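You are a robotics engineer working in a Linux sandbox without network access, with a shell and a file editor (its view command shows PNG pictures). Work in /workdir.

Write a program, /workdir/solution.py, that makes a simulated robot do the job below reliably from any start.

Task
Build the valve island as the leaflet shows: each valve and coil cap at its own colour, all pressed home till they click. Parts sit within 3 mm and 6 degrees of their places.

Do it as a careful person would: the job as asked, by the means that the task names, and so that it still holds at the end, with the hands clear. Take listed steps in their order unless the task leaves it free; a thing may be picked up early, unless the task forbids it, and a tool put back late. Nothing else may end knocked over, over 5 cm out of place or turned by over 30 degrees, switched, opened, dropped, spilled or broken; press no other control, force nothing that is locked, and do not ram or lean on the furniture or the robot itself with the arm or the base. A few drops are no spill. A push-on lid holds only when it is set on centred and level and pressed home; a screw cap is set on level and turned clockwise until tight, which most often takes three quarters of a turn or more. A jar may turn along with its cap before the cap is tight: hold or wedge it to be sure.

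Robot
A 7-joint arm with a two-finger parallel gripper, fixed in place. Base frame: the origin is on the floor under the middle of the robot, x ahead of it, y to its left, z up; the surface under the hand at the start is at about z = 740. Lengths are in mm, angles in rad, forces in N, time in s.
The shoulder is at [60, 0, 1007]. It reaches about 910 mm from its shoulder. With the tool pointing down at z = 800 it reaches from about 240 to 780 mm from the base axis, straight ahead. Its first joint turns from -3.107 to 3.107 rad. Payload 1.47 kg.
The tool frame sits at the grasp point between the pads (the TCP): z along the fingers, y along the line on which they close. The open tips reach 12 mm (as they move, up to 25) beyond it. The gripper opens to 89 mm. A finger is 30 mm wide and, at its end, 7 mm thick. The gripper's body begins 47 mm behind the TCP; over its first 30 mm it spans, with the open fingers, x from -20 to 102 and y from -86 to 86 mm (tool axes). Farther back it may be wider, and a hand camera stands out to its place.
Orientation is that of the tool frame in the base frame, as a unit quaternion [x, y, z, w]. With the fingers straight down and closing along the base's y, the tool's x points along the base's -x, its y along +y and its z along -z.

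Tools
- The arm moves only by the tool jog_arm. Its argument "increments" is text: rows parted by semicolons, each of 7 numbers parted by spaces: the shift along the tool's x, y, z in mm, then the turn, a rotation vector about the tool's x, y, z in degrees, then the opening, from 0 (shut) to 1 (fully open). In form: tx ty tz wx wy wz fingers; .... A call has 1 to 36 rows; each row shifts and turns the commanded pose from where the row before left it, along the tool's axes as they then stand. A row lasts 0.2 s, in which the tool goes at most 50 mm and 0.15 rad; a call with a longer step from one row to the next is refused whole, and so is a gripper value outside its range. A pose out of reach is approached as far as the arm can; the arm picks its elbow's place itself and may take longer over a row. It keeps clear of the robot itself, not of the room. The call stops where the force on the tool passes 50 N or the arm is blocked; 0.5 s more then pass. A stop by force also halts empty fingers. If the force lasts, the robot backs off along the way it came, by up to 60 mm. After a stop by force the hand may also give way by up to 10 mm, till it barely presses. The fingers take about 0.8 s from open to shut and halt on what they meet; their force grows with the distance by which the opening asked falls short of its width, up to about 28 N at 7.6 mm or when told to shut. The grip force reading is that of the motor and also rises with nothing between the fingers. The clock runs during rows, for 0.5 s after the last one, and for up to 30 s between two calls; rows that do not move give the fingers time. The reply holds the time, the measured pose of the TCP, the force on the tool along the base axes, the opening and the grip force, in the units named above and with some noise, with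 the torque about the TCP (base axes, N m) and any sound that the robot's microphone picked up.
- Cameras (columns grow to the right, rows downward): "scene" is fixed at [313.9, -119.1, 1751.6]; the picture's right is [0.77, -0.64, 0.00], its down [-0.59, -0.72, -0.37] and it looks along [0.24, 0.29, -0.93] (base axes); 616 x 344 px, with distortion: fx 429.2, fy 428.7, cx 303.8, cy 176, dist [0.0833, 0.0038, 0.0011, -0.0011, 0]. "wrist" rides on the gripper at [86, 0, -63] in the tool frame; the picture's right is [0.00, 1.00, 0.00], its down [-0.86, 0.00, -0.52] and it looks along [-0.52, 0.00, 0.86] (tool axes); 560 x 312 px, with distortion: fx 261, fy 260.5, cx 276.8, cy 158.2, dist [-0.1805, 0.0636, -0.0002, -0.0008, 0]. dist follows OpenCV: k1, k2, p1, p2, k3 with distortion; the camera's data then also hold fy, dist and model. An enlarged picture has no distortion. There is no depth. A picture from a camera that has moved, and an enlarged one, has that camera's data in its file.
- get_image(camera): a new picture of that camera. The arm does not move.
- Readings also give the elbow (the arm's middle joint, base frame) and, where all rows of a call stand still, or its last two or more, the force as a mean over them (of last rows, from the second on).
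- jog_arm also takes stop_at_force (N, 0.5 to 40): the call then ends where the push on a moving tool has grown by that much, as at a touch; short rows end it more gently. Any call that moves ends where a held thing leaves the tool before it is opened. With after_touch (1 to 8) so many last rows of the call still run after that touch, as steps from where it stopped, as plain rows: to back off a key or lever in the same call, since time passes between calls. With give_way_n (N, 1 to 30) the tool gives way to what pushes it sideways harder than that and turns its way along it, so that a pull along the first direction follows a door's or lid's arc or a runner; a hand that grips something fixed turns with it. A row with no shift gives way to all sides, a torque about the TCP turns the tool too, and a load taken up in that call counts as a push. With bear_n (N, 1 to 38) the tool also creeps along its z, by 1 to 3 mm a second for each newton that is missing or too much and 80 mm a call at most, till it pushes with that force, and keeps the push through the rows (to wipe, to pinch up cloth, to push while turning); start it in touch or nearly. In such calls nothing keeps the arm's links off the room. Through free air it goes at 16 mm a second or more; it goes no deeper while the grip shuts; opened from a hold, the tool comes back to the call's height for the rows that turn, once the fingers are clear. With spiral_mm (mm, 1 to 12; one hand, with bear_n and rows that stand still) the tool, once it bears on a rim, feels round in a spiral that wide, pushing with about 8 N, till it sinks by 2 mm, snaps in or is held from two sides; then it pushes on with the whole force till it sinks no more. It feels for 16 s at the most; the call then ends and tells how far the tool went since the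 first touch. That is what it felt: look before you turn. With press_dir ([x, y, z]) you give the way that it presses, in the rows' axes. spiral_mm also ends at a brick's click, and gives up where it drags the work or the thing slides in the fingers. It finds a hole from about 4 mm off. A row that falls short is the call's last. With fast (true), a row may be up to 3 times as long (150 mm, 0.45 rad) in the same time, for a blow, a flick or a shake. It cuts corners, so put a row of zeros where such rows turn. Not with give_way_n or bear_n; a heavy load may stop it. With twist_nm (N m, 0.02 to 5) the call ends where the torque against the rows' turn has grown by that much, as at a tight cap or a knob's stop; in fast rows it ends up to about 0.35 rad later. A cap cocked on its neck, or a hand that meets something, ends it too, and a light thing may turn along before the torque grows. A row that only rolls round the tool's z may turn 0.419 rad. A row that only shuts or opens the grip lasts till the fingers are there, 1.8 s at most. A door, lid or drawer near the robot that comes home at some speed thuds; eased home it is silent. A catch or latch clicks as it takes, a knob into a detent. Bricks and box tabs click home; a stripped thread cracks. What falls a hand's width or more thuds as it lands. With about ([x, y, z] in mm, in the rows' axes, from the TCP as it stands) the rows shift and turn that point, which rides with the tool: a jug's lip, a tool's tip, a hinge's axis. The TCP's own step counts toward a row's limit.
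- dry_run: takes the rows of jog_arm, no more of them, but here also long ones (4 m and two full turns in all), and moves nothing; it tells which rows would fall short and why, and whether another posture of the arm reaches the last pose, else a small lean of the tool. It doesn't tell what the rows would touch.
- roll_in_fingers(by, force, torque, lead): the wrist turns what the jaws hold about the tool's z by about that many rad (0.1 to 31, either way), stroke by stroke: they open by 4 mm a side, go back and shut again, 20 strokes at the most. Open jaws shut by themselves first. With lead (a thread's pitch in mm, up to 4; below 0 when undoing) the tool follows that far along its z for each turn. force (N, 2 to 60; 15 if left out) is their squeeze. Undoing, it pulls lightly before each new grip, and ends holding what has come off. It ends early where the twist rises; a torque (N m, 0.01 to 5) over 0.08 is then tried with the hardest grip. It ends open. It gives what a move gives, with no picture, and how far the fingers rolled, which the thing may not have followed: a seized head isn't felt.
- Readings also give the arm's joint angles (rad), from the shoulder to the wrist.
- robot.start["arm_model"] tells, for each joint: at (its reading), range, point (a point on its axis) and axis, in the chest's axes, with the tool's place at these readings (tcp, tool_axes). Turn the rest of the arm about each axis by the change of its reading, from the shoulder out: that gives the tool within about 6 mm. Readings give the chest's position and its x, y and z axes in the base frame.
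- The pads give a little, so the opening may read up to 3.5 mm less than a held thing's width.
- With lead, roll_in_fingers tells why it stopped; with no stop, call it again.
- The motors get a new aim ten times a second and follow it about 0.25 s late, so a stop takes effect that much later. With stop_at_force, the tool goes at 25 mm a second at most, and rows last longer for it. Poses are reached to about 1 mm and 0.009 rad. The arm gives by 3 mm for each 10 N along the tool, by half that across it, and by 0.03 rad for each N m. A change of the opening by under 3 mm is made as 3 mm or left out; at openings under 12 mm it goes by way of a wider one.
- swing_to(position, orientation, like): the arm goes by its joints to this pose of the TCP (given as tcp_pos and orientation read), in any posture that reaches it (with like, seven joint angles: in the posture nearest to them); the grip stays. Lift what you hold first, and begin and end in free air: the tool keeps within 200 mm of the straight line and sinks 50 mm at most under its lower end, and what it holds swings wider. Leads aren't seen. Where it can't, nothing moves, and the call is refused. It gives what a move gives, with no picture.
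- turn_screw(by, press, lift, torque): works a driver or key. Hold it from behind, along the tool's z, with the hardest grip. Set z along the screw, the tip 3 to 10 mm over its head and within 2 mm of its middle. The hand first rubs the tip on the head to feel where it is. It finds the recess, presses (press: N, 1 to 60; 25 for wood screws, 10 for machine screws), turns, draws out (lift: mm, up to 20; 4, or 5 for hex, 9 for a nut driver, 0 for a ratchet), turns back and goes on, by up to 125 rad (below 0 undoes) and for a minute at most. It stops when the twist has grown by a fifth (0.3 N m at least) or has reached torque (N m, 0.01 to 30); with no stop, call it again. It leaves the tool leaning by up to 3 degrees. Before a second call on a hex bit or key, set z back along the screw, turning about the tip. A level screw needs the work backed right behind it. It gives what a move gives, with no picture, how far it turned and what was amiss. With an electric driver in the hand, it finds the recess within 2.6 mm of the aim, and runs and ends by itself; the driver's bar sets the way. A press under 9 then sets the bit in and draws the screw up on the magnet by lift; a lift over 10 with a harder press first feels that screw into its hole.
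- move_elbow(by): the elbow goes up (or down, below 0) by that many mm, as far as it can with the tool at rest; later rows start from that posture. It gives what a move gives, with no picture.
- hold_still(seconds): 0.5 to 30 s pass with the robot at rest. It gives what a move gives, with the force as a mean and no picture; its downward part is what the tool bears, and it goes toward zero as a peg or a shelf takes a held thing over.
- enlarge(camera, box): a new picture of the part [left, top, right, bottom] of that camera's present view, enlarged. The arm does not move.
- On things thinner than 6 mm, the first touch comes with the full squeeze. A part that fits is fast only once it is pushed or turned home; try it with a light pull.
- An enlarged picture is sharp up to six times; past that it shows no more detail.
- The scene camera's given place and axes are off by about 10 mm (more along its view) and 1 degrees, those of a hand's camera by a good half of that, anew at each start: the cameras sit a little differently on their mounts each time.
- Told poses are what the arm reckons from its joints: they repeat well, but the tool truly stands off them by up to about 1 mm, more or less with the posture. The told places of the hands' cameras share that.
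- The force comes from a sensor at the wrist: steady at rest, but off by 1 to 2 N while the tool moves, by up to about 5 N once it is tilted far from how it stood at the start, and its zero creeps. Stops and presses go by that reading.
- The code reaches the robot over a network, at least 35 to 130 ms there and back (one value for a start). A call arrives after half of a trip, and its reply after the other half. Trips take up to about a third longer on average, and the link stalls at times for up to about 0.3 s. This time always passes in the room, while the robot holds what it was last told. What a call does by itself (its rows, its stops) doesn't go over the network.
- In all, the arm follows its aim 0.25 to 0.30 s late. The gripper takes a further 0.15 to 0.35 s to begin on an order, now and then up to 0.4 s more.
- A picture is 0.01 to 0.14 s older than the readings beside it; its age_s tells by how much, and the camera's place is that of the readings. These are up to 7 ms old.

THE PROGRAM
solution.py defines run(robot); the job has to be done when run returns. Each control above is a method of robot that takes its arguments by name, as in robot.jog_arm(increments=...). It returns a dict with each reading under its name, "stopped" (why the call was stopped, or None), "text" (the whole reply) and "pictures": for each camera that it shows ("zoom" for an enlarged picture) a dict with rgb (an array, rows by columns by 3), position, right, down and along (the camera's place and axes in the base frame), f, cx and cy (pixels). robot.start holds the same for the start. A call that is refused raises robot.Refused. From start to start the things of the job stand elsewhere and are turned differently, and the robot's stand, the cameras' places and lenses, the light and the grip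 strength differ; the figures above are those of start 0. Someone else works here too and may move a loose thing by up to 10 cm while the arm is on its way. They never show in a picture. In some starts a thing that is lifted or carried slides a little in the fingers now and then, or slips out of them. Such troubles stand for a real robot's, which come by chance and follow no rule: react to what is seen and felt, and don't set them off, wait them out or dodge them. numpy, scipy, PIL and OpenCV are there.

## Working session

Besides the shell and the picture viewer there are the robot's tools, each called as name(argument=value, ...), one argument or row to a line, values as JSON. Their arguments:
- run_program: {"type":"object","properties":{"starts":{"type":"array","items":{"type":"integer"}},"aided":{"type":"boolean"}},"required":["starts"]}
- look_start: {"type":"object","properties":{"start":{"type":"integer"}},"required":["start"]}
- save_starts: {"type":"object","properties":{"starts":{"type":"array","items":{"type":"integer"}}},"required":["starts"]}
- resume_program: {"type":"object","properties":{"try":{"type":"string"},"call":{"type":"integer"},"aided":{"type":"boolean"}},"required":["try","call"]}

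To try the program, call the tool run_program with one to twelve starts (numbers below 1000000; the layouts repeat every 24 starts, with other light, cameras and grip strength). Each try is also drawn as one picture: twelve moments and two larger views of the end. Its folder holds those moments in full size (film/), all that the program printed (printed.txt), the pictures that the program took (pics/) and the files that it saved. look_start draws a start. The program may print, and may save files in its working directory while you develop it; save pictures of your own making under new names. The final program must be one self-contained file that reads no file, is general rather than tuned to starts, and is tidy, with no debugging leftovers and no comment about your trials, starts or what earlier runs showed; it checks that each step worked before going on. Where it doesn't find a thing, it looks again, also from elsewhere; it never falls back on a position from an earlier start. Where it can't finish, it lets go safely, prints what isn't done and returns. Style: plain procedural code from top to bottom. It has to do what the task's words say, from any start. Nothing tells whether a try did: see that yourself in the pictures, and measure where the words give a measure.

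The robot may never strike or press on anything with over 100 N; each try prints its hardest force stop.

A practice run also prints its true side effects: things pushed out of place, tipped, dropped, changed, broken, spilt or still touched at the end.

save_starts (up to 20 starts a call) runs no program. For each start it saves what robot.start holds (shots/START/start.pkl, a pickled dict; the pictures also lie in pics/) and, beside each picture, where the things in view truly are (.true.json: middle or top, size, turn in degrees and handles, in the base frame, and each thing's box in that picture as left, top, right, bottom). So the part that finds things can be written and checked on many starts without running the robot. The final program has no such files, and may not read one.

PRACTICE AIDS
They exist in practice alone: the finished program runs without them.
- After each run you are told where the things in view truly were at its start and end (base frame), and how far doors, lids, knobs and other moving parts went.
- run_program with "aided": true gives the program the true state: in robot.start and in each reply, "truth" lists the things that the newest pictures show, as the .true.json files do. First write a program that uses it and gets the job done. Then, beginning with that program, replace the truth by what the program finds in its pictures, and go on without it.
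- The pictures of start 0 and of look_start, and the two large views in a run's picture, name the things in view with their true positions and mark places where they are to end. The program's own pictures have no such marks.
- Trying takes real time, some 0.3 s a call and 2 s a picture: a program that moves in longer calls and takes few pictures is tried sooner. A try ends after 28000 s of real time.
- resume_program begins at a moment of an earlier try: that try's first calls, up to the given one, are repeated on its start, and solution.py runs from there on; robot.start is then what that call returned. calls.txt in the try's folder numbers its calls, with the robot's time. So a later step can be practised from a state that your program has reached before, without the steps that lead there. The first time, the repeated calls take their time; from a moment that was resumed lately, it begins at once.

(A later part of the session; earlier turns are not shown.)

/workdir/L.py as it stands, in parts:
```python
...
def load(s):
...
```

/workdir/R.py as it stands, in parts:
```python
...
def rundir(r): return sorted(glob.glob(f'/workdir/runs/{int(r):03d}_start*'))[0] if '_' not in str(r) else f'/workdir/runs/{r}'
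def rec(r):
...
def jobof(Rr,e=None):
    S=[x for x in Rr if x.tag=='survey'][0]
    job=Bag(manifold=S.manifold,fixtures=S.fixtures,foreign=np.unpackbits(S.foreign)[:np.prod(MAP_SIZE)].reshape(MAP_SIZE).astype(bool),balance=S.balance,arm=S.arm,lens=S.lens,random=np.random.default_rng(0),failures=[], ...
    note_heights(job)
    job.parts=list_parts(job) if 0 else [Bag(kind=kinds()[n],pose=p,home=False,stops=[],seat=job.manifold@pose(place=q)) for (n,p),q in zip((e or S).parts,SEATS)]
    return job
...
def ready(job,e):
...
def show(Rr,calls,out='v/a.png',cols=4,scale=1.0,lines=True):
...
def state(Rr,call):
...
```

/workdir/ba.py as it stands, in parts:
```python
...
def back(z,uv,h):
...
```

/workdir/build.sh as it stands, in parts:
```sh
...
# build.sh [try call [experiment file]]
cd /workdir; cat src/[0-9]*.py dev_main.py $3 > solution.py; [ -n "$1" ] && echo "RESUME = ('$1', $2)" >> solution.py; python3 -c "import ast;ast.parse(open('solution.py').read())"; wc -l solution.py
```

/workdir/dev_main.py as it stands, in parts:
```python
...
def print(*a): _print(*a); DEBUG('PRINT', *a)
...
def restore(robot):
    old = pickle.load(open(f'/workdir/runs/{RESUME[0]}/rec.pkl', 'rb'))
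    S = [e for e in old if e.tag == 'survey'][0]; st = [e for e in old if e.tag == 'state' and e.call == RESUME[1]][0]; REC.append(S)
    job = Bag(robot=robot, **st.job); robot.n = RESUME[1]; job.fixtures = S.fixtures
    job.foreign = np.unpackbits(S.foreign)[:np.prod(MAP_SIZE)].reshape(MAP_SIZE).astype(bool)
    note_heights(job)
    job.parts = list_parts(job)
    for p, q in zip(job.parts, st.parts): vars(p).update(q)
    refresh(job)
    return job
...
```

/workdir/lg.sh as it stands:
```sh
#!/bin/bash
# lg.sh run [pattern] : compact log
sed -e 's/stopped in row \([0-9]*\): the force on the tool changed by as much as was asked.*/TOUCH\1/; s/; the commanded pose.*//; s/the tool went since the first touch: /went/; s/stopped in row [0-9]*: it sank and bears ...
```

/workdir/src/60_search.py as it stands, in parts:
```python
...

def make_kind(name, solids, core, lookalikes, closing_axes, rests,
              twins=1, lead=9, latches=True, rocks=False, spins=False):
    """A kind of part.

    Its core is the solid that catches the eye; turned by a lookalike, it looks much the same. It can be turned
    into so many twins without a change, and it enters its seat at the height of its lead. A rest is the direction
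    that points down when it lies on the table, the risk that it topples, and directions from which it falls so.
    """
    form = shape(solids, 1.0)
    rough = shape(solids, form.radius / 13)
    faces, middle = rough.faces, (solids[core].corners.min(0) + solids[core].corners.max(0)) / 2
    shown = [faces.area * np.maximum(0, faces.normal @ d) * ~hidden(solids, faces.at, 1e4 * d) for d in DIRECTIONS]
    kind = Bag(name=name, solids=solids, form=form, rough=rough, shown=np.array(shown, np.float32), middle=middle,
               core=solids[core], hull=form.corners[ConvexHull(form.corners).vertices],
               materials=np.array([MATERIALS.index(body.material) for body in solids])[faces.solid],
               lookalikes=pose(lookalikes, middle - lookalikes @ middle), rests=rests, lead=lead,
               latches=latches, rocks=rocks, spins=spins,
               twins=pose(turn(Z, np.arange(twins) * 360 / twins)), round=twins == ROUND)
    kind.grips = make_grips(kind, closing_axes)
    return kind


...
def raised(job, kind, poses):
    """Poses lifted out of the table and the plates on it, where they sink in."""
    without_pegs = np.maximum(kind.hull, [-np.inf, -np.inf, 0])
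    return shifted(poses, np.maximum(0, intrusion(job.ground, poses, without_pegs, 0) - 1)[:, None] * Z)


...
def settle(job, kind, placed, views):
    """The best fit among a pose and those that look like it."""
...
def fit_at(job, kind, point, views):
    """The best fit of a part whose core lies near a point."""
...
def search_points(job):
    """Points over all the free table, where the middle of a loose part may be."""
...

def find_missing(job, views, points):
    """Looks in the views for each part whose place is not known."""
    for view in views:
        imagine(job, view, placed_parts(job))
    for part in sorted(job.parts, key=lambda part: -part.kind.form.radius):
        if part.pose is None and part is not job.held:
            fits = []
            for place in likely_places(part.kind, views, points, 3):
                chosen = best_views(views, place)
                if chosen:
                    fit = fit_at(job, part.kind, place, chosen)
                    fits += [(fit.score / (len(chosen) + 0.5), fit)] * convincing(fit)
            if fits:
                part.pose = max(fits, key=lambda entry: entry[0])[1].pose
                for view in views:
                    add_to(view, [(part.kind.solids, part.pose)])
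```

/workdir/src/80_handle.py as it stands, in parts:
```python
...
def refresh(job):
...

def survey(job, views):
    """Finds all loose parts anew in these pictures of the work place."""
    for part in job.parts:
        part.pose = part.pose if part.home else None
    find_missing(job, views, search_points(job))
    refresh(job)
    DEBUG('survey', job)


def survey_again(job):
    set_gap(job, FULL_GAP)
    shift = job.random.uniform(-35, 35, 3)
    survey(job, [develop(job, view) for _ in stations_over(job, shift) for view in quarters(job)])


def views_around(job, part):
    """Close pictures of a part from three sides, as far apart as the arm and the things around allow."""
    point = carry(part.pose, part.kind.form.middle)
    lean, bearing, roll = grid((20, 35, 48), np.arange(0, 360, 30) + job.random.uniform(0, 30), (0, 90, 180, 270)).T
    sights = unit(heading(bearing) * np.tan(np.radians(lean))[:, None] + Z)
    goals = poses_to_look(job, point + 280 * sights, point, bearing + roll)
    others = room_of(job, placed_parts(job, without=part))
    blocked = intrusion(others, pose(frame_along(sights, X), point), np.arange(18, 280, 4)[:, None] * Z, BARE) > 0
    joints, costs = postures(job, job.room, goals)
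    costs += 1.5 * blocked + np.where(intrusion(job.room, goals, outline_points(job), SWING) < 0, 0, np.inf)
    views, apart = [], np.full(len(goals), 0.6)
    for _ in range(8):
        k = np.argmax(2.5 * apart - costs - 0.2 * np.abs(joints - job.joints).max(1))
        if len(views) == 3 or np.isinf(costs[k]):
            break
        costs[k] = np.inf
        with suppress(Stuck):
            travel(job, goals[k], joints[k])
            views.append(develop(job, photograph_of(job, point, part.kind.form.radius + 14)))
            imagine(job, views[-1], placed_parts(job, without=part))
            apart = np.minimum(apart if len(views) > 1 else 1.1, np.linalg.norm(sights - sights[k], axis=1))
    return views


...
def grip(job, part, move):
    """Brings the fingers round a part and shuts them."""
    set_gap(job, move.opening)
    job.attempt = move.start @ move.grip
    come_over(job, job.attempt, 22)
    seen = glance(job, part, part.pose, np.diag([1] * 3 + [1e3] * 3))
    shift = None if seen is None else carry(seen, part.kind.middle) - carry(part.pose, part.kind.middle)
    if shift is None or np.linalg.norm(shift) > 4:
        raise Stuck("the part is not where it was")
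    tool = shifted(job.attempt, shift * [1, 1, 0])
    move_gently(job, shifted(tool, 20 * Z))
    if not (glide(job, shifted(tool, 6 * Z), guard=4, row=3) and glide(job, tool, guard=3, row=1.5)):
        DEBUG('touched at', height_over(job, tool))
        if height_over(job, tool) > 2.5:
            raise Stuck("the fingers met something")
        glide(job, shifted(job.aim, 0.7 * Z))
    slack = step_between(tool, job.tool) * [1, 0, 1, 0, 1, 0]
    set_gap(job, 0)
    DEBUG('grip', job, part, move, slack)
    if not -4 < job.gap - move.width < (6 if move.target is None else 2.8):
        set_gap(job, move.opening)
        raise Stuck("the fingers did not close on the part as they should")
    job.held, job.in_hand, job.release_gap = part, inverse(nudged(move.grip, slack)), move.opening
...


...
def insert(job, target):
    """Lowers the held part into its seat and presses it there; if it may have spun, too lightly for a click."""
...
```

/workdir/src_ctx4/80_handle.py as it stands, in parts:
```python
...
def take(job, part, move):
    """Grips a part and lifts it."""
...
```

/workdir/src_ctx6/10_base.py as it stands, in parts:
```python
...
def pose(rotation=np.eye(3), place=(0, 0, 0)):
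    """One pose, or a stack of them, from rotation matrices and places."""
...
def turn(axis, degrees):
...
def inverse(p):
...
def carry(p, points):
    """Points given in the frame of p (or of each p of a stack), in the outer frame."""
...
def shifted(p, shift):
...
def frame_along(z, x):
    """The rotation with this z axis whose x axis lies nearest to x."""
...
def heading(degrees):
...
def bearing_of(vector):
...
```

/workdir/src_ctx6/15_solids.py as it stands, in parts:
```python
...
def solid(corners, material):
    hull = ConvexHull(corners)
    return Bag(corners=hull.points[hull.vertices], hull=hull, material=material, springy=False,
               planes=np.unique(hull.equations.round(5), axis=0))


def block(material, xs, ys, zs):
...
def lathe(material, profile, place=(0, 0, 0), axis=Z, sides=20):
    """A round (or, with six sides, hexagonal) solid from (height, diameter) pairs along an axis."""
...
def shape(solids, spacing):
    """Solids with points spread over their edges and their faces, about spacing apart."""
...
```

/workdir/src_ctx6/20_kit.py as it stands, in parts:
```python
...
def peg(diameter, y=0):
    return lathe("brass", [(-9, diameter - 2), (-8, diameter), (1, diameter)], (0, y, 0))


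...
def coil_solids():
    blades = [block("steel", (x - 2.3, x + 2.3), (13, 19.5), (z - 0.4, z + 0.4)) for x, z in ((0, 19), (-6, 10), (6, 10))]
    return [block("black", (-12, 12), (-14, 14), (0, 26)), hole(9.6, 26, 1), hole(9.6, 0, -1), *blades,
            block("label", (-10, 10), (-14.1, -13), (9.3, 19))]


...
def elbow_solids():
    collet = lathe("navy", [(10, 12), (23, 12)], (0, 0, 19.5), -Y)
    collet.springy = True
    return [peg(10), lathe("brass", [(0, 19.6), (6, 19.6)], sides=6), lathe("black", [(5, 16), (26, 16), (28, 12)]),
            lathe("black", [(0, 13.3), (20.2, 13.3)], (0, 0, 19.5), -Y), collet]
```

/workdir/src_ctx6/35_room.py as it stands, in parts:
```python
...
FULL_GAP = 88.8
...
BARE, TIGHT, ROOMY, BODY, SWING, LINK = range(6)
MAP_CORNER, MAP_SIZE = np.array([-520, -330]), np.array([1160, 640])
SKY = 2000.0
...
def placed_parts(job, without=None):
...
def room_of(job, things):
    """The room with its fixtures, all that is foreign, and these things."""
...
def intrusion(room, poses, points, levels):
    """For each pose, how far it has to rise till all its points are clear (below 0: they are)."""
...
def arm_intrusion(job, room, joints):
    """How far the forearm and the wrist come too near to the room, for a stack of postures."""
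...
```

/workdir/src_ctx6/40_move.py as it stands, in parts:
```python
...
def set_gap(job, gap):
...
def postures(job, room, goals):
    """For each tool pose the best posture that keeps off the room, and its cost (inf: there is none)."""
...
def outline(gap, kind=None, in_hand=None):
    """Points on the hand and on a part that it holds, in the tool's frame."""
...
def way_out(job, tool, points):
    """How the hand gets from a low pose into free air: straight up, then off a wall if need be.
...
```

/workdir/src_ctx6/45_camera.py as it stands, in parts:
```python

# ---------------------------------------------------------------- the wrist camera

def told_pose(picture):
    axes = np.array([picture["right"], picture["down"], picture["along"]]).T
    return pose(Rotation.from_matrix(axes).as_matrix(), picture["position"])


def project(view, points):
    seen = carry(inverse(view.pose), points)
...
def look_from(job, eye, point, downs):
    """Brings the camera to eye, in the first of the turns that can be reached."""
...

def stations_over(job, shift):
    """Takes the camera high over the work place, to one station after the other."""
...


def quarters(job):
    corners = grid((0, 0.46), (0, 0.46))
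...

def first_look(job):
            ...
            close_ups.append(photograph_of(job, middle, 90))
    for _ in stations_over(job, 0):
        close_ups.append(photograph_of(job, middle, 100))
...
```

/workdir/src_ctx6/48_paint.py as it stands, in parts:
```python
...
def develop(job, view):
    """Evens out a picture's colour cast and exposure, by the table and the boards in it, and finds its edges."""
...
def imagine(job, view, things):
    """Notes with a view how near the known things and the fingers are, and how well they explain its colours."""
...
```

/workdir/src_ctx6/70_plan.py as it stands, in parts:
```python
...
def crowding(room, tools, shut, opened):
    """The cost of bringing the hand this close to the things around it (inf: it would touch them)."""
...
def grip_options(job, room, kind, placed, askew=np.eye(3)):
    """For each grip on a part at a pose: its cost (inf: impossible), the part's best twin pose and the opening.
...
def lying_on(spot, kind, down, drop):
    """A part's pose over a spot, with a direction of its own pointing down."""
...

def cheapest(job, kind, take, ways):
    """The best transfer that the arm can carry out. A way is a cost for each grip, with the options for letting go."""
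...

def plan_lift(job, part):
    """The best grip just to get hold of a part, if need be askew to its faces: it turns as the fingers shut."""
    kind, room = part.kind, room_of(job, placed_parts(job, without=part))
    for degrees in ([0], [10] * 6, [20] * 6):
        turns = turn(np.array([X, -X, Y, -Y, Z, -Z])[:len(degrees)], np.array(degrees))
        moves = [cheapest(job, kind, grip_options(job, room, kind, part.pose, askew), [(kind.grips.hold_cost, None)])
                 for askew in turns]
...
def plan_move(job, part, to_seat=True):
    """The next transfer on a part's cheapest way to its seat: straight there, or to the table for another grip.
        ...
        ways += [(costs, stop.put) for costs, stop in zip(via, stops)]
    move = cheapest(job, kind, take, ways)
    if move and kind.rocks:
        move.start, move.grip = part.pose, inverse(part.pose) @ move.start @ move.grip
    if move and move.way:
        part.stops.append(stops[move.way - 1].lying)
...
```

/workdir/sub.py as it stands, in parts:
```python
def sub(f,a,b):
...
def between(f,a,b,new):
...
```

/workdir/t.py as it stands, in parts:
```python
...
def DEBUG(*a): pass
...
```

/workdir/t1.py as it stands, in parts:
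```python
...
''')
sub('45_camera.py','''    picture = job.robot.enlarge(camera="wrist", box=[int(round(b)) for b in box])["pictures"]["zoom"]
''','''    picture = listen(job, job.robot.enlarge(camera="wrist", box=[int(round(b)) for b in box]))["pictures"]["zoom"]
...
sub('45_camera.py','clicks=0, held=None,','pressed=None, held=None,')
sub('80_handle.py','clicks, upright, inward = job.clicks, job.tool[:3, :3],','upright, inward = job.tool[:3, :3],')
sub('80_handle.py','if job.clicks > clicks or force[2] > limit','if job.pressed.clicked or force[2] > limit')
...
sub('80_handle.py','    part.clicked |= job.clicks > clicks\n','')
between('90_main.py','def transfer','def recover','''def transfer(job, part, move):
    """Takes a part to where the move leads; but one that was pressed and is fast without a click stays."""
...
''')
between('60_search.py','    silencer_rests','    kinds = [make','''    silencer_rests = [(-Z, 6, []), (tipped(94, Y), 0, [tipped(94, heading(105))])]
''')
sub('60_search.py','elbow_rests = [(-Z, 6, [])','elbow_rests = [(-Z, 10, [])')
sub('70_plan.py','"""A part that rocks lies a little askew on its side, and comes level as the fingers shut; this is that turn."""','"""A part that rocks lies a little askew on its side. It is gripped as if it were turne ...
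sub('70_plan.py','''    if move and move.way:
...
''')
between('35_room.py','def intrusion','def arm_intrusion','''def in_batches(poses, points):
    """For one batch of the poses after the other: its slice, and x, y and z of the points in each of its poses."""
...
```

View /workdir/v/m.png

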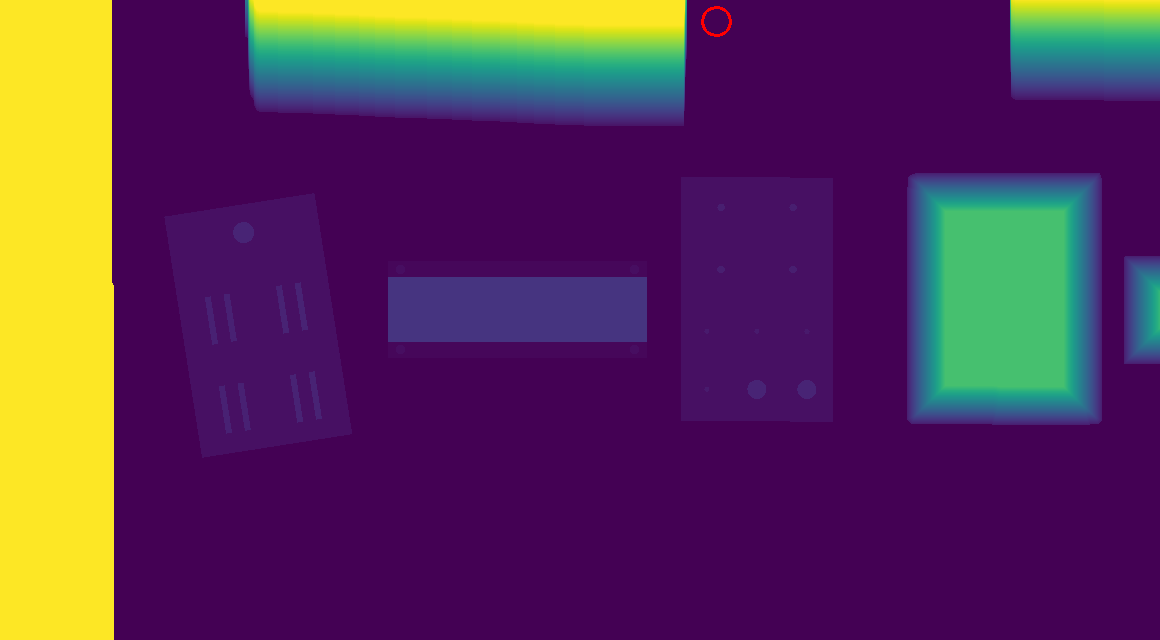

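View /workdir/v/a.png

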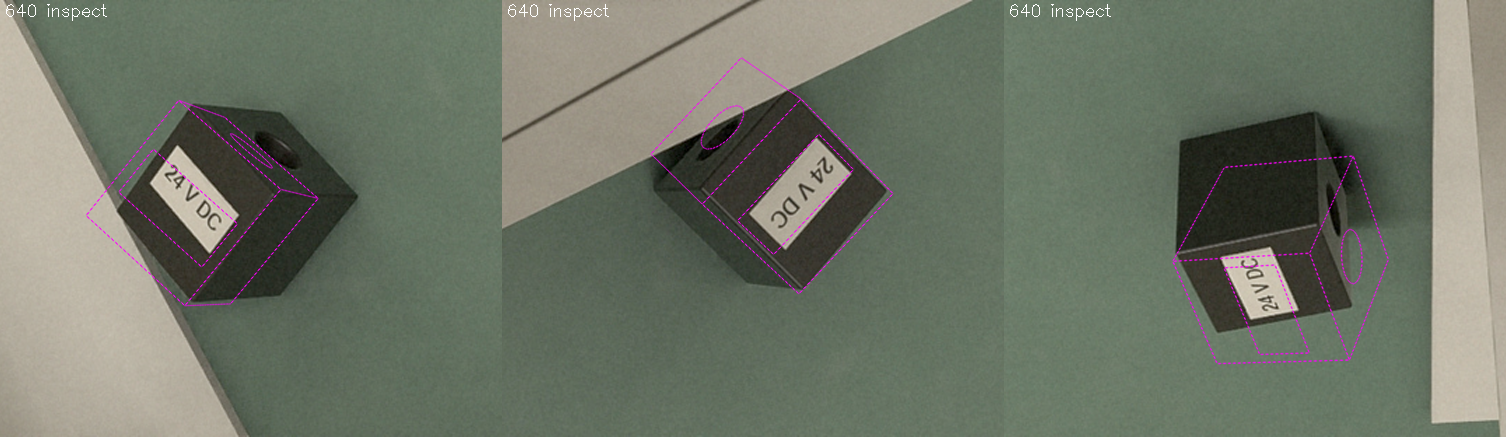

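```bash
cd /workdir && cat > slips.py <<'E'
from L import *
import os,re,json
np.set_printoptions(suppress=True, linewidth=220)
n=0
for d in sorted(glob.glob('/workdir/runs/03*_start*')+glob.glob('/workdir/runs/029_start*')):
    if not os.path.exists(d+'/log.txt'): continue
    log=open(d+'/log.txt').read().split('\n')
    moves=sum(' move: ' in l for l in log); n+=moves
    for i,l in enumerate(log):
        if 'left the tool' in l and 'reply' in l:
            mv=[x for x in log[:i] if ' move: ' in x][-1]; g=[x for x in log[:i] if ' grip: ' in x][-1]
            nx=[x for x in log[i:] if ' inspect: ' in x][:1]
            nm=[x for x in log[i:] if ' move: ' in x][:1]
            print(d[-11:],l.split(']')[0],'swing' if 'swing' in l else re.search(r'row \d+',l)[0],'|',mv.split('move: ')[1][:95],'|',re.search(r'gap \S+ for \S+',g)[0],'|',nx and re.search(r'c\d.*?\]',nx[0])[0], nm and nm[0].split(' at ')[1])
print(n)
E
python3 slips.py; cat > t68b.py <<'E'
from R import *
np.set_printoptions(suppress=True, linewidth=200)
for run,call in (('033_start68',936),('033_start68',958),('032_start58',757),('033_start62',825)):
    Rr=rec(run); job=state(Rr,call); m=[e for e in Rr if e.tag=='move' and e.call==call][0].move
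    part=job.parts[-1]; part.pose=None; refresh(job)
    tool=m.target@m.grip
    j,c=postures(job,job.room,tool[None]); j2,c2=postures(job,None,tool[None])
    print(run,call,tool[:3,3].round(),tool[:3,2].round(2),c,c2,j.round(2),arm_intrusion(job,job.room,j2), way_out(job,tool,outline(37,part.kind,inverse(m.grip))) is not None)
E
python3 t68b.py
```

```text
/029_start0 [180 407s row 2 | red valve cost 0.7 axis [0. 1. 0.] lean 6/0 w53.7 open 64.0 way 0 at [-278.   24.  -12.] | gap 55.7 for 53.7 | c0.81 e0.17 err[ 0.4 -7.8  1.5] [ 102. -209.  -24.]
031_start26 [435 767s row 3 | coil cost 1.6 axis [1. 0. 0.] lean 0/0 w24.0 open 32.0 way 0 at [283.  56. -23.] | gap 23.9 for 24.0 | c0.76 e0.19 err[0.9 7.  6.7] [207.  22. -23.]
031_start26 [1200 1578s row 2 | silencer cost 6.7 axis [1. 0. 0.] lean 49/45 w12.9 open 20.0 way 0 at [253. 116. -15.] | gap 12.0 for 12.9 | c0.96 e0.58 err[-0.4  0.7  0.5] [246. 106. -15.]
031_start29 [393 817s row 1 | coil cost 1.5 axis [1. 0. 0.] lean 0/0 w24.0 open 32.0 way 0 at [207.  18. -23.] | gap 24.0 for 24.0 | c0.91 e0.66 err[-0.4  0.5  0.3] [206.  17. -23.]
031_start29 [706 1276s row 3 | silencer cost 6.2 axis [ 0.9  0.5 -0. ] lean 49/45 w13.3 open 22.0 way 0 at [ -27. -194.  -25.] | gap 12.4 for 13.3 | c0.94 e0.51 err[-0.4  0.3  0.7] [ -30. -206.  -24.]
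031_start30 [88 381s swing | green cap cost 7.6 axis [1. 0. 0.] lean 1/30 w19.0 open 26.0 way 2 at [132. -23. -25.] | gap 18.4 for 19.0 | c0.96 e0.56 err[0.5 2.  0. ] [ 20. -60. -24.]
031_start30 [737 1327s row 2 | silencer cost 12.2 axis [0.6 0.8 0. ] lean 11/11 w14.4 open 22.0 way 14 at [363. 100. -24.] | gap 13.1 for 14.4 | c0.66 e0.30 err[-4.5  6.   3.5] [354. 161. -25.]
033_start50 [79 190s row 4 | green valve cost 2.7 axis [0. 1. 0.] lean 36/45 w53.7 open 68.0 way 0 at [-219. -255.  -17.] | gap 54.1 for 53.7 | c0.97 e0.61 err[-0.2  0.8 -0.1] [-212. -248.  -18.]
033_start50 [261 385s swing | yellow valve cost 3.1 axis [0. 1. 0.] lean 30/60 w53.7 open 62.0 way 0 at [ -15. -170.  -21.] | gap 54.1 for 53.7 | c0.00 e0.00 err[-132.9   73.1   57.9] [  46. -105.  -21.]
033_start50 [348 471s row 2 | yellow valve cost 7.9 axis [ 0. -1. -0.] lean 30/60 w53.7 open 62.0 way 1 at [  14. -171.  -21. | gap 54.1 for 53.7 | c0.97 e0.61 err[0.  0.5 0.2] [  36. -163.  -20.]
033_start50 [835 1061s row 2 | silencer cost 6.1 axis [1. 0. 0.] lean 49/45 w13.4 open 22.0 way 0 at [  16. -171.  -25.] | gap 12.4 for 13.4 | c0.89 e0.32 err[-0.5 -1.9  1.2] [   3. -170.  -23.]
033_start65 [591 779s swing | silencer cost 5.8 axis [1. 0. 0.] lean 49/45 w13.4 open 22.0 way 0 at [  20. -207.  -24.] | gap 12.3 for 13.4 | c0.00 e0.00 err[19.1 25.1 36.8] [ 27. 144. -24.]
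033_start68 [333 480s row 4 | coil cost 1.9 axis [-1.  0. -0.] lean 4/0 w24.0 open 34.0 way 0 at [234. 180. -32.] | gap 25.0 for 24.0 | c0.00 e0.15 err[ 89.2 -10.8  -1.1] [215.  91. -24.]
033_start68 [1035 1204s row 3 | elbow cost 3.8 axis [-1. -0. -0.] lean 44/45 w16.1 open 24.0 way 0 at [ -16. -172.  -23.] | gap 16.0 for 16.1 | c0.00 e0.00 err[  29.9 -171.    44.8] [-130. -195.  -22.]
033_start68 [1332 1411s swing | elbow cost 16.4 axis [ 0. -0.  1.] lean 16/69 w37.0 open 46.0 way 32 at [-130. -195.  -22.] | gap 36.8 for 37.0 | c0.00 e0.13 err[  0.7 217.5  10.5] [ 150. -231.  -22.]
526
033_start68 936 [414. 201. 766.] [-0.   -0.93 -0.37] [inf] [0.15967586] [[ 1.46  1.04 -0.7   1.69 -0.17  1.51  2.4 ]] [9.12344742] False
033_start68 958 [400. 160. 766.] [ 0.    0.93 -0.36] [inf] [0.53573082] [[ 0.57  0.61 -0.7   2.45  1.54  1.58 -2.97]] [4.45776749] False
032_start58 757 [ 352. -414.  765.] [-0.9   0.   -0.43] [inf] [0.14166803] [[-0.3   1.31 -0.7   1.04 -0.08  1.78  2.31]] [0.85308456] False
033_start62 825 [ 460. -175.  766.] [-0.66 -0.66 -0.36] [inf] [0.1588145] [[ 0.55  1.05 -0.7   1.68 -0.26  1.43  2.38]] [10.05412292] False
```

```bash
cd /workdir && python3 - <<'E'
from sub import *
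# thin solids
sub('15_solids.py', """    return Bag(corners=hull.points[hull.vertices], hull=hull, material=material, springy=False,
               planes=np.unique(hull.equations.round(5), axis=0))
""", """    return Bag(corners=hull.points[hull.vertices], hull=hull, material=material, springy=False, thin=False,
               planes=np.unique(hull.equations.round(5), axis=0))


def marked(body, **marks):
    \"\"\"A solid that is springy (no hold for the fingers) or thin (a part need not rest on it).\"\"\"
    return Bag(**{**vars(body), **marks})
""")
sub('20_kit.py', """    return lathe("brass", [(-9, diameter - 2), (-8, diameter), (1, diameter)], (0, y, 0))""",
 """    return marked(lathe("brass", [(-9, diameter - 2), (-8, diameter), (1, diameter)], (0, y, 0)), thin=True)""")
sub('20_kit.py', """    blades = [block("steel", (x - 2.3, x + 2.3), (13, 19.5), (z - 0.4, z + 0.4)) for x, z in ((0, 19), (-6, 10), (6, 10))]
""", """    blades = [marked(block("steel", (x - 2.3, x + 2.3), (13, 19.5), (z - 0.4, z + 0.4)), thin=True)
              for x, z in ((0, 19), (-6, 10), (6, 10))]
""")
sub('20_kit.py', """    collet = lathe("navy", [(10, 12), (23, 12)], (0, 0, 19.5), -Y)
    collet.springy = True
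""", """    collet = marked(lathe("navy", [(10, 12), (23, 12)], (0, 0, 19.5), -Y), springy=True)
""")
sub('60_search.py', """core=solids[core], hull=form.corners[ConvexHull(form.corners).vertices],
""", """core=solids[core], hull=outer_corners(solids), bulk=outer_corners([s for s in solids if not s.thin]),
""")
sub('60_search.py', """def make_kind(name,""", """def outer_corners(solids):
    hull = ConvexHull(np.concatenate([body.corners for body in solids]))
    return hull.points[hull.vertices]


def make_kind(name,""")
sub('60_search.py', """    without_pegs = np.maximum(kind.hull, [-np.inf, -np.inf, 0])
    return shifted(poses, np.maximum(0, intrusion(job.ground, poses, without_pegs, 0) - 1)[:, None] * Z)""",
"""    return shifted(poses, np.maximum(0, intrusion(job.ground, poses, kind.bulk, 0) - 1)[:, None] * Z)""")
# the sought part last
sub('60_search.py', '''def find_missing(job, views, points):
    """Looks in the views for each part whose place is not known."""
    for view in views:
        imagine(job, view, placed_parts(job))
    for part in sorted(job.parts, key=lambda part: -part.kind.form.radius):
        if part.pose is None and part is not job.held:
''', '''def find_loose_parts(job, views, lost):
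    """Looks in the views for each part that is not home: large ones first, and a lost one among what is left."""
    points = search_points(job)
    for part in job.parts:
        part.pose = part.pose if part.home else None
    for view in views:
        imagine(job, view, placed_parts(job))
    for part in sorted(job.parts, key=lambda part: (part is lost, -part.kind.form.radius)):
        if not part.home:
''')
between('80_handle.py', 'def survey(job, views):', 'def views_around', '''def survey(job, views, lost=None):
    find_loose_parts(job, views, lost)
    refresh(job)
    DEBUG('survey', job)


def survey_again(job, lost):
    """Finds all loose parts anew, from other places than before; for a lost one it also looks far to the back."""
    set_gap(job, FULL_GAP)
    shift, views = job.random.uniform(-35, 35, 3), []
    for stations in (OVERVIEW, FAR_BACK):
        views += [develop(job, view) for _ in visit(job, stations, shift) for view in quarters(job)]
        survey(job, views, lost)
        if lost.pose is not None:
            break


''')
between('45_camera.py', 'def stations_over(job, shift):', 'def quarters', '''def visit(job, stations, shift):
    """Takes the camera high over the work place, to one station after the other."""
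    front = bearing_of(-job.manifold[:3, 1])
    for x, y, ahead in stations:
        eye = carry(job.manifold, np.array([x, y, 370]) + shift)
        point = eye + job.manifold[:3, :3] @ [0, ahead, -400]
        if look_from(job, eye, point, front + np.array([0, 25, -25, 50, -50])):
            yield


''')
sub('45_camera.py', "for _ in stations_over(job, 0):", "for _ in visit(job, OVERVIEW, 0):")
sub('45_camera.py', """# ---------------------------------------------------------------- the wrist camera

""", """# ---------------------------------------------------------------- the wrist camera

# A station of the camera: x and y in the manifold's frame, and how far toward the back it is aimed.
OVERVIEW = [(x, 40, 0) for x in (260, 110, -60, -220)] + [(x, -140, -100) for x in (-220, -60, 110, 260)]
FAR_BACK = [(x, 70, 190) for x in (330, 200, 50, -110, -270)]


""")
sub('90_main.py', "        survey_again(job)\n", "        survey_again(job, part)\n")
sub('35_room.py', "np.array([1160, 640])", "np.array([1160, 680])")
# the grip as it will really be
between('70_plan.py', 'def cheapest(job, kind, take, ways):', 'def plan_lift', '''def cheapest(job, part, take, ways):
    """The best transfer that the arm can carry out. A way is a cost for each grip, with the options for letting go."""
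    kind, grips = part.kind, part.kind.grips
    totals = take.cost + np.array([costs for costs, _ in ways])
    for _ in range(30):
        way, k = np.unravel_index(totals.argmin(), totals.shape)
        if np.isinf(totals[way, k]):
            break
        start, put = part.pose if kind.rocks else take.pose[k], ways[way][1]
        grip, target = inverse(start) @ take.pose[k] @ grips.tool[k], put and put.pose[k]
        points = outline(take.opening[k], kind, inverse(grip))
        if all(way_out(job, shifted(end @ grip, -2 * Z), points) for end in (start, target) if end is not None):
            return Bag(cost=totals[way, k], start=start, opening=take.opening[k], grip=grip, width=grips.width[k],
                       target=target, way=way)
        totals[way, grips.family == grips.family[k]] = np.inf
    return None


''')
sub('70_plan.py', "moves = [cheapest(job, kind, grip_options", "moves = [cheapest(job, part, grip_options")
sub('70_plan.py', """    move = cheapest(job, kind, take, ways)
    if move and kind.rocks:
        move.start, move.grip = part.pose, inverse(part.pose) @ move.start @ move.grip
""", """    move = cheapest(job, part, take, ways)
""")
E
grep -n "find_missing\|stations_over\|cheapest(" *.py src/*.py | grep -v "^solution" ; cat plan_test.py; cat par.sh
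```

```text
survey_test.py:10:    find_missing(job,V,search_points(job))
src/70_plan.py:125:def cheapest(job, part, take, ways):
src/70_plan.py:148:        moves = [cheapest(job, part, grip_options(job, room, kind, part.pose, askew), [(kind.grips.hold_cost, None)])
src/70_plan.py:178:    move = cheapest(job, part, take, ways)
from L import *
K=make_kinds()
def seats(): return [(x,0,0) for x in STATIONS.values()]+[(x,10,28) for x in STATIONS.values()]+[(-112,0,0),(108,-17,0),(108,17,0)]+[(x,10,55) for x in STATIONS.values()]
def setup(s):
    job,D=load(s); F=pickle.load(open(f'fits/{s}.pkl','rb'))
    job.fixtures,job.foreign=F['fixtures'],F['foreign']; job.failures=[]; note_heights(job)
    job.parts=[Bag(kind=K[p.name],stops=[],pose=p.pose,seat=job.manifold@pose(place=q)) for p,q in zip(F['parts'],seats())]
    for p,f in zip(job.parts,F['parts']):
        if 'cap' in p.kind.name:
            z=Z if f.truth['tilt']==0 else (-Z if f.truth['tilt']==180 else p.pose[:3,2]); R=frame_along(z,np.cross(Z,z)+1e-6*X); p.pose=pose(R,np.array(f.truth['centre'])-R@[0,0,7])
    return job
def lean(T): return round(float(np.degrees(np.arccos(-T[2,2].clip(-1,1)))))
if __name__=='__main__':
  for s in map(int,sys.argv[1:]):
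    job=setup(s); out=[]; t0=time.time(); order=[0,1,2,3,4,5,6,7,11,12,13,14,10,9,8]
    island=room_of(job,[(p.kind.solids,p.seat) for p in job.parts]); table=room_of(job,[]); todo=[]
    for i in order[1:]:
        p=job.parts[i]
        if (np.abs(carry(inverse(job.manifold), p.pose[:3, 3])[:2]) < (230, 140)).all():
            now,later=((grip_options(job,room,p.kind,p.pose).cost+p.kind.grips.hold_cost).min() for room in (table,island))
            if later>min(now+1.5,5): todo.append((i,False))
    for i,seat in todo+[(i,True) for i in order]:
        p=job.parts[i]; txt=('' if seat else 'PARK')+p.kind.name.split()[-1][:3]+':'
        for n in range(5 if seat else 1):
            refresh(job); m=plan_move(job,p,seat)
            if m is None: txt+=f'NONE!![#{i}]'; break
            txt+=(f'{m.cost:.0f}' if n==0 else '')+f'({"xyz"[np.abs(m.grip[:3,1]).argmax()]}{lean(m.start@m.grip)}/'
            if m.target is None:
                txt+='LIFT)'; sp=free_spot(job,job.room); T=pose(frame_along(-Z,X),sp[:3,3])@inverse(m.grip); T[:2,3]=sp[:2,3]
            else:
                T=m.target; txt+=f'{lean(T@m.grip)})'
                if m.way==0: break
            down=-T[2,:3]; r=max(p.kind.rests,key=lambda r:max((inverse(t)[:3,:3]@unit(r[0]))@down for t in p.kind.twins))
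            d=max((inverse(t)[:3,:3]@unit(r[0]) for t in p.kind.twins),key=lambda d:d@down)
            R=Rotation.align_vectors([-Z],[T[:3,:3]@d])[0].as_matrix()@T[:3,:3]
            p.pose=pose(R,np.r_[T[:2,3],job.manifold[2,3]-32+(p.kind.hull@d).max()]); txt+='>'+str(round(np.degrees(np.arccos(R[2,2].clip(-1,1)))))
        if seat: p.pose=p.seat
        if any(w in txt for w in ('NONE','LIFT','PARK','elb')) or txt.count('>')>1: out.append(txt)
    print(s,' '.join(out),f'{time.time()-t0:.0f}s',flush=True)
#!/bin/bash
# par.sh script args... : splits args over two processes
f=$1; shift; a=(); b=(); i=0
for x in "$@"; do if ((i%2)); then b+=($x); else a+=($x); fi; i=$((i+1)); done
export OMP_NUM_THREADS=1 OPENBLAS_NUM_THREADS=1
python3 $f "${a[@]}" > /tmp/pa.txt 2>&1 & python3 $f "${b[@]}" > /tmp/pb.txt 2>&1; wait; cat /tmp/pa.txt /tmp/pb.txt
```

```bash
cd /workdir && python3 - <<'E'
s=open('L.py').read()
if 'def unfor' not in s:
    open('L.py','w').write(s+'''
def unfor(bits):
    f=np.unpackbits(bits).reshape(1160,-1).astype(bool)
    return np.pad(f,((0,0),(0,MAP_SIZE[1]-f.shape[1])),'edge')
''')
s=open('R.py').read(); open('R.py','w').write(s.replace("np.unpackbits(S.foreign)[:np.prod(MAP_SIZE)].reshape(MAP_SIZE).astype(bool)","unfor(S.foreign)"))
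s=open('dev_main.py').read(); open('dev_main.py','w').write(s.replace("job.foreign = np.unpackbits(S.foreign)[:np.prod(MAP_SIZE)].reshape(MAP_SIZE).astype(bool)","f = np.unpackbits(S.foreign).reshape(1160, -1).astype(bool); job.foreign = np.pad(f, ((0, 0), (0, MAP_SIZE[1] - f.shape[1])), 'edge')"))
s=open('plan_test.py').read(); open('plan_test.py','w').write(s.replace("F['fixtures'],F['foreign'];","F['fixtures'],unfor(np.packbits(F['foreign']));"))
E
cat > t68c.py <<'E'
from R import *
np.set_printoptions(suppress=True, linewidth=200)
def lean(T): return round(float(np.degrees(np.arccos(-T[2,2].clip(-1,1)))))
Rr=rec('033_start68')
e=[x for x in Rr if x.tag=='inspect' and x.call==640][0]
job=state(Rr,640); part=ready(job,e); k=part.kind
fits=[settle(job,k,e.before,e.views),fit_at(job,k,carry(e.before,k.middle),e.views)]
for f in fits: print(f.score,f.colours,f.edges,carry(f.pose,k.middle),f.pose[2,:3])
part.pose=max(fits,key=lambda f:f.score).pose; refresh(job)
m=plan_move(job,part); print(m and (m.cost,lean(m.start@m.grip),m.way,m.target is None))
for run,call in (('033_start68',936),('033_start68',958),('032_start58',757),('033_start62',825)):
    Rr=rec(run); job=state(Rr,call); e=[x for x in Rr if x.tag=='inspect' and x.call==call][0]
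    part=job.parts[-1]; part.pose=e.pose; refresh(job); m=plan_move(job,part)
    part.pose=None; refresh(job)
    print(run,call,m.cost,lean(m.start@m.grip),lean(m.target@m.grip),m.width,way_out(job,m.target@m.grip,outline(m.width,part.kind,inverse(m.grip))) is not None)
E
python3 t68c.py
cat > drop_test.py <<'E'
from R import *
np.set_printoptions(suppress=True, linewidth=200)
def lean(T): return round(float(np.degrees(np.arccos(-T[2,2].clip(-1,1)))))
for run in sys.argv[1:]:
    Rr=pickle.load(open(rundir(run)+'/rec.pkl','rb')); rng=np.random.default_rng(len(run)+int(run[-2:]))
    moves=[e for e in Rr if e.tag=='move']; out=[]; n=0
    while n<14:
        mv=moves[rng.integers(len(moves))]; job=state(Rr,mv.call)
        ins=[x for x in Rr if x.tag=='inspect' and x.call<=mv.call][-1]; part=job.parts[ins.index]; k=part.kind
        at=carry(inverse(job.manifold),mv.move.start[:3,3] if rng.random()<.7 else part.seat[:3,3])*[1,1,0]+heading(rng.uniform(0,360))*rng.uniform(30,170)-32*Z
        if at[1]<-290: continue
        downs=[r[0] for r in k.rests if r[1]<3]+([Y,Z] if k.name=='coil' else [Z] if 'cap' in k.name else [])
        d=downs[rng.integers(len(downs))]
        P=lying_on(job.manifold@pose(turn(Z,rng.uniform(0,360)),at),k,d,0)
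        if k.name=='coil' and d[1]==1: P=shifted(P,-5.5*Z)
        part.pose=None; room=room_of(job,placed_parts(job))
        lift=intrusion(room,P[None],k.bulk,BARE)[0]
        if lift>0.7:
            P=shifted(P,9*Z)
            if intrusion(room,P[None],k.rough.faces.at*[1,.7,1],BARE)[0]>0.7 or intrusion(job.ground,P[None],k.middle[None],0)[0]<-16: continue
        part.pose=P; refresh(job); part.stops=[]; n+=1
        m=plan_move(job,part)
        if m is None or m.target is None: out.append(f'{k.name}@{at[:2].round()} r{np.linalg.norm(P[:2,3]):.0f} down{d.round(1)} '+('NONE' if m is None else 'lift'))
    print(run,out,flush=True)
E
time ./par.sh drop_test.py 033_start50 033_start62 033_start63 033_start64 033_start65 033_start67 033_start68 032_start58 032_start61 032_start49
```

```text
4138.653671366137 0.7567616793523615 0.31265710118944817 [867.96263121 -15.59676557 757.71342149] [-0.45341238 -0.89087321 -0.02760678]
5078.478322945424 0.7350681478118415 0.38933080262725206 [865.51387031 -14.34345618 755.2344796 ] [ 0.03813478 -0.99544171 -0.08741591]
None
033_start68 936 17.164526723123714 35 60 28.26398770048026 True
033_start68 958 17.098437321724386 34 60 28.26398770048026 True
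032_start58 757 13.957689270102447 16 65 36.999999980999995 True
033_start62 825 14.127628372348052 5 7 28.263987676409243 True
033_start50 ['green valve@[-158. -276.] r502 down[-0. -1. -0.] lift']
033_start63 []
033_start65 []
033_start68 ['elbow@[ 119. -200.] r396 down[0. 1. 0.] lift']
032_start61 []
033_start62 []
033_start64 ['coil@[ 1. 86.] r720 down[0. 0. 1.] lift']
033_start67 []
032_start58 ['elbow@[-138.   92.] r833 down[-1.   0.   0.1] lift']
032_start49 []
real	3m7.924s
user	5m27.252s
sys	0m3.023s
```

```bash
cd /workdir && cat > t68d.py <<'E'
from R import *
np.set_printoptions(suppress=True, linewidth=200)
def lean(T): return round(float(np.degrees(np.arccos(-T[2,2].clip(-1,1)))))
Rr=rec('033_start68')
e=[x for x in Rr if x.tag=='inspect' and x.call==640][0]
job=state(Rr,640); part=ready(job,e); k=part.kind
f=fit_at(job,k,carry(e.before,k.middle),e.views); part.pose=f.pose; refresh(job)
e.pose=f.pose; show([x for x in Rr if x.tag=='survey'][:1]+[e],[640],cols=3)
room=room_of(job,placed_parts(job,without=part))
for a in (0,10,20,30,40,-10,-20,-30,-40):
    o=grip_options(job,room,k,part.pose,turn(Z,a)); m=cheapest(job,part,o,[(k.grips.hold_cost,None)])
    print(a,np.isfinite(o.cost).sum(),m and (m.cost,lean(m.start@m.grip)))
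# reach only
mid=carry(part.pose,k.middle)
for l in (20,30,40,50,60):
    T=[pose(frame_along(-Z*np.cos(np.radians(l))+heading(b)*np.sin(np.radians(l)),Z),mid) for b in (-30,0,15,30,45,60)]
    print(l,postures(job,None,np.array(T))[1].round(1),postures(job,room,np.array(T))[1].round(1),crowding(room,np.array(T),24,36).round(1))
E
python3 t68d.py
```

```text
0 0 None
10 0 None
20 0 None
30 8 (np.float64(3.357457106046529), 60)
40 75 None
-10 0 None
-20 0 None
-30 0 None
-40 0 None
20 [inf inf inf inf inf inf] [inf inf inf inf inf inf] [inf inf inf inf inf inf]
30 [ 0.  0.  0.  0. inf inf] [inf inf inf inf inf inf] [inf inf inf inf inf inf]
40 [0.  0.  0.  0.  0.1 inf] [inf inf inf 0.  0.1 inf] [inf inf inf inf inf inf]
50 [0.1 0.  0.  0.1 0.1 inf] [inf inf inf 0.1 0.1 inf] [inf inf inf inf inf inf]
60 [0.1 0.  0.4 0.1 0.1 inf] [inf inf inf 0.1 0.1 inf] [inf inf inf inf inf inf]
```

View /workdir/v/a.png

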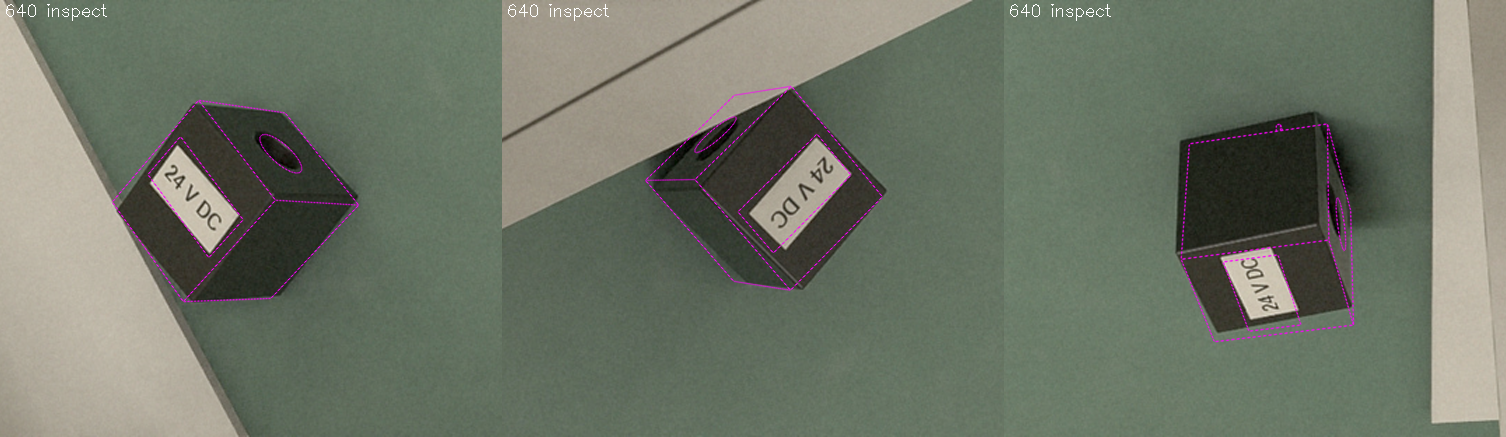

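```bash
cd /workdir && python3 - <<'E'
from sub import *
sub('70_plan.py', "for degrees in ([0], [10] * 6, [20] * 6):", "for degrees in ([0], [10] * 6, [20] * 6, [28] * 6, [36] * 6):")
sub('80_handle.py', "    if not -4 < job.gap - move.width < (6 if move.target is None else 2.8):", "    if not move.width - 4 < job.gap < (move.opening - 3 if move.target is None else move.width + 2.8):")
E
python3 - <<'E'
import pickle,sys
sys.path.insert(0,'/workdir')
Rr=pickle.load(open('/workdir/runs/033_start68/rec.pkl','rb'))
print([e.call for e in Rr if e.tag=='state'][12:30])
E
./build.sh 033_start68 449
```

```text
[312, 318, 334, 406, 412, 443, 449, 503, 550, 591, 640, 681, 712, 719, 747, 754, 782, 789]
1961 solution.py
```

resume_program(
  try="033_start68",
  call=449,
  aided=true,
)

```text
start 68: the program ran to its end; ended at 1371 s after 497 calls; force stops 0; side effects: none; picture: runs/034_start68/film.png
truly, at the start (base frame, mm): solenoid coil middle [618.0, 18.0, 762.0], turned 56.0 degrees; solenoid coil middle [616.0, -163.0, 753.0], turned -160.0 degrees; solenoid coil middle [668.0, -34.0, 762.0], turned -154.0 degrees; solenoid coil middle [756.0, -52.0, 753.0], turned -5.0 degrees; green valve middle [498.0, 524.0, 761.0], turned 124.0 degrees; green coil cap middle [552.0, 13.0, 756.0], turned -79.0 degrees; blue valve middle [446.0, 399.0, 763.0], turned -171.0 degrees; blue coil cap middle [580.0, -67.0, 756.0], turned -70.0 degrees; red valve middle [623.0, 451.0, 761.0], turned -29.0 degrees; red coil cap middle [567.0, -147.0, 747.0], turned -68.0 degrees; yellow valve middle [650.0, 307.0, 752.0], turned -180.0 degrees; yellow coil cap middle [406.0, 32.0, 747.0], turned 8.0 degrees; bronze silencer middle [658.0, 188.0,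 747.0], turned 85.0 degrees; bronze silencer middle [458.0, 42.0, 747.0], turned -82.0 degrees; inlet elbow middle [673.0, 415.0, 758.0], turned 90.0 degrees; valve board middle [561.0, 443.0, 750.0], turned -81.0 degrees
truly, at the end (base frame, mm): solenoid coil middle [587.0, 159.0, 813.0], turned -89.0 degrees; solenoid coil middle [587.0, 247.0, 813.0], turned -90.0 degrees; solenoid coil middle [587.0, 203.0, 813.0], turned -90.0 degrees; solenoid coil middle [873.0, -8.0, 754.0], turned 178.0 degrees; green valve middle [577.0, 247.0, 799.0], turned -90.0 degrees; green coil cap middle [587.0, 247.0, 834.0], turned 15.0 degrees; blue valve middle [577.0, 203.0, 799.0], turned -90.0 degrees; blue coil cap middle [587.0, 203.0, 834.0], turned -22.0 degrees; red valve middle [577.0, 159.0, 799.0], turned -90.0 degrees; red coil cap middle [587.0, 159.0, 834.0], turned -116.0 degrees; yellow valve middle [577.0, 115.0, 800.0], turned -90.0 degrees; yellow coil cap middle [406.0, 32.0, 747.0], turned 8.0 degrees; bronze silencer middle [594.0, 73.0, 780.0], turned -149.0 degrees; bronze silencer middle [560.0, 73.0, 780.0], turned 150.0 degrees; inlet elbow middle [572.0, 293.0, 781.0], turned -88.0 degrees; coil board middle [587.0, -55.0, 750.0], turned -90.0 degrees
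coil: the fingers did not close on the part as they should
coil: the fingers cannot get at it
coil: the fingers cannot get at it
coil: the fingers cannot get at it
coil: the fingers cannot get at it
coil: the fingers cannot get at it
coil: the fingers cannot get at it
coil: the fingers cannot get at it
coil: the fingers cannot get at it
coil: the fingers cannot get at it
```

```bash
cd /workdir; ./lg.sh 034_start68 | grep -v "push\|misfit" | head -24; python3 sm.py 034; python3 R.py 034_start68 $(grep -m2 -n "inspect: coil" runs/034_start68/log.txt | tail -1 | sed 's/.*:\[\([0-9]*\) .*/\1/') $(grep -m1 "glance: coil" runs/034_start68/log.txt | sed 's/^\[\([0-9]*\) .*/\1/')
```

```text
[455] inspect: coil n3 c0.51 e0.24 err[-172.9 -20.7 -59.6] tilt 84/0 yaw 2/-90
[496] survey: missing ['coil']
[522] survey: missing []
[529] inspect: coil n3 c0.79 e0.43 err[-0.4 -1.3 1.8] tilt 83/90 yaw 9/-170
[529] move: coil cost 5.7 axis [ 0. -0. -1.] lean 61/None w26.0 open 34.0 way 0 at [209. 295. -18.]
[534] glance: coil n1 c0.78 e0.44 err[-0.3 -1.4 1.8] tilt 83/90 yaw 9/-170 near 0.44 far 0.47 moved [-0. 0.1 -0. 0. 0. 0. ]
[538] grip: gap 0.0 for 26.0 slack [ 1. -0. 0. -0. -0.1 0. ] F[-0.9, 0.3, 0.7]
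[539] PRINT: coil: the fingers did not close on the part as they should
[546] inspect: coil n3 c0.77 e0.42 err[-0.8 -1.1 1.8] tilt 95/90 yaw 177/178
[546] PRINT: coil: the fingers cannot get at it
[552] inspect: coil n3 c0.85 e0.58 err[ 0.2 -0.3 -0.2] tilt 90/90 yaw 177/178
[552] PRINT: coil: the fingers cannot get at it
[560] inspect: coil n3 c0.82 e0.69 err[-0.1 -0.6 -0.1] tilt 90/90 yaw 178/178
[560] PRINT: coil: the fingers cannot get at it
[566] inspect: coil n3 c0.82 e0.61 err[ 0.5 -1.3 0.6] tilt 90/90 yaw 177/178
[566] PRINT: coil: the fingers cannot get at it
[572] inspect: green cap n3 c0.98 e0.55 err[-0.2 0.1 0.3] tilt 1/0 yaw 159/-79
[572] move: green cap cost 1.6 axis [1. 0. 0.] lean 1/0 w19.0 open 26.0 way 0 at [168. -25. -23.]
[578] glance: green cap n1 c1.00 e0.55 err[-0.3 0.1 0.4] tilt 1/0 yaw 23/-79 near 0.55 far 0.57 moved [-0.1 0.1 -0. 0. 0.1 0. ]
[582] grip: gap 18.2 for 19.0 slack [-0.6 -0. 0.1 0. 0.1 -0. ] F[-0.5, -0.2, 0.3]
[587] glance: green cap n1 c0.59 e0.53 err[ 0.2 -0.5 0.1] tilt 0/1 yaw -60/18 near 0.53 far 0.57 moved [-0.2 0.1 -0.1 0. 0. -0. ]
[589] lowered: [-0.5 0.2 0.8] F[-0.4, -0.4, 1.0] gap 18.2 TOUCH8
[596] [-0.5, 0.4, 25.3] heard: snap
[596] pressed: [-0.4 -0.1 -3.9] F[-0.5, 0.4, 25.3] gap 18.2 heard: snap
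== 034_start68
 survey496['coil'] survey522 |529 coi 61/None <<539 the fingers did not cl>> <<546 the fingers cannot get>> <<552 the fingers cannot get>> <<560 the fingers cannot get>> <<566 the fingers cannot get>> |572 grecap 1/0 ! 25N |612 blucap 1/0 ! 22N |650 redcap 2/0 ! 15N |686 sil 4/4* |709 sil 49/45 26N ! TOP30N |766 sil 4/4* |790 sil 49/45 ! 18N |829 elb 35/60* |855 elb 0/0 ! 24N <<894 the fingers cannot get>> <<902 the fingers cannot get>> <<909 the fingers cannot get>> <<917 the fingers cannot get>> <<925 the fingers cannot get>>
```

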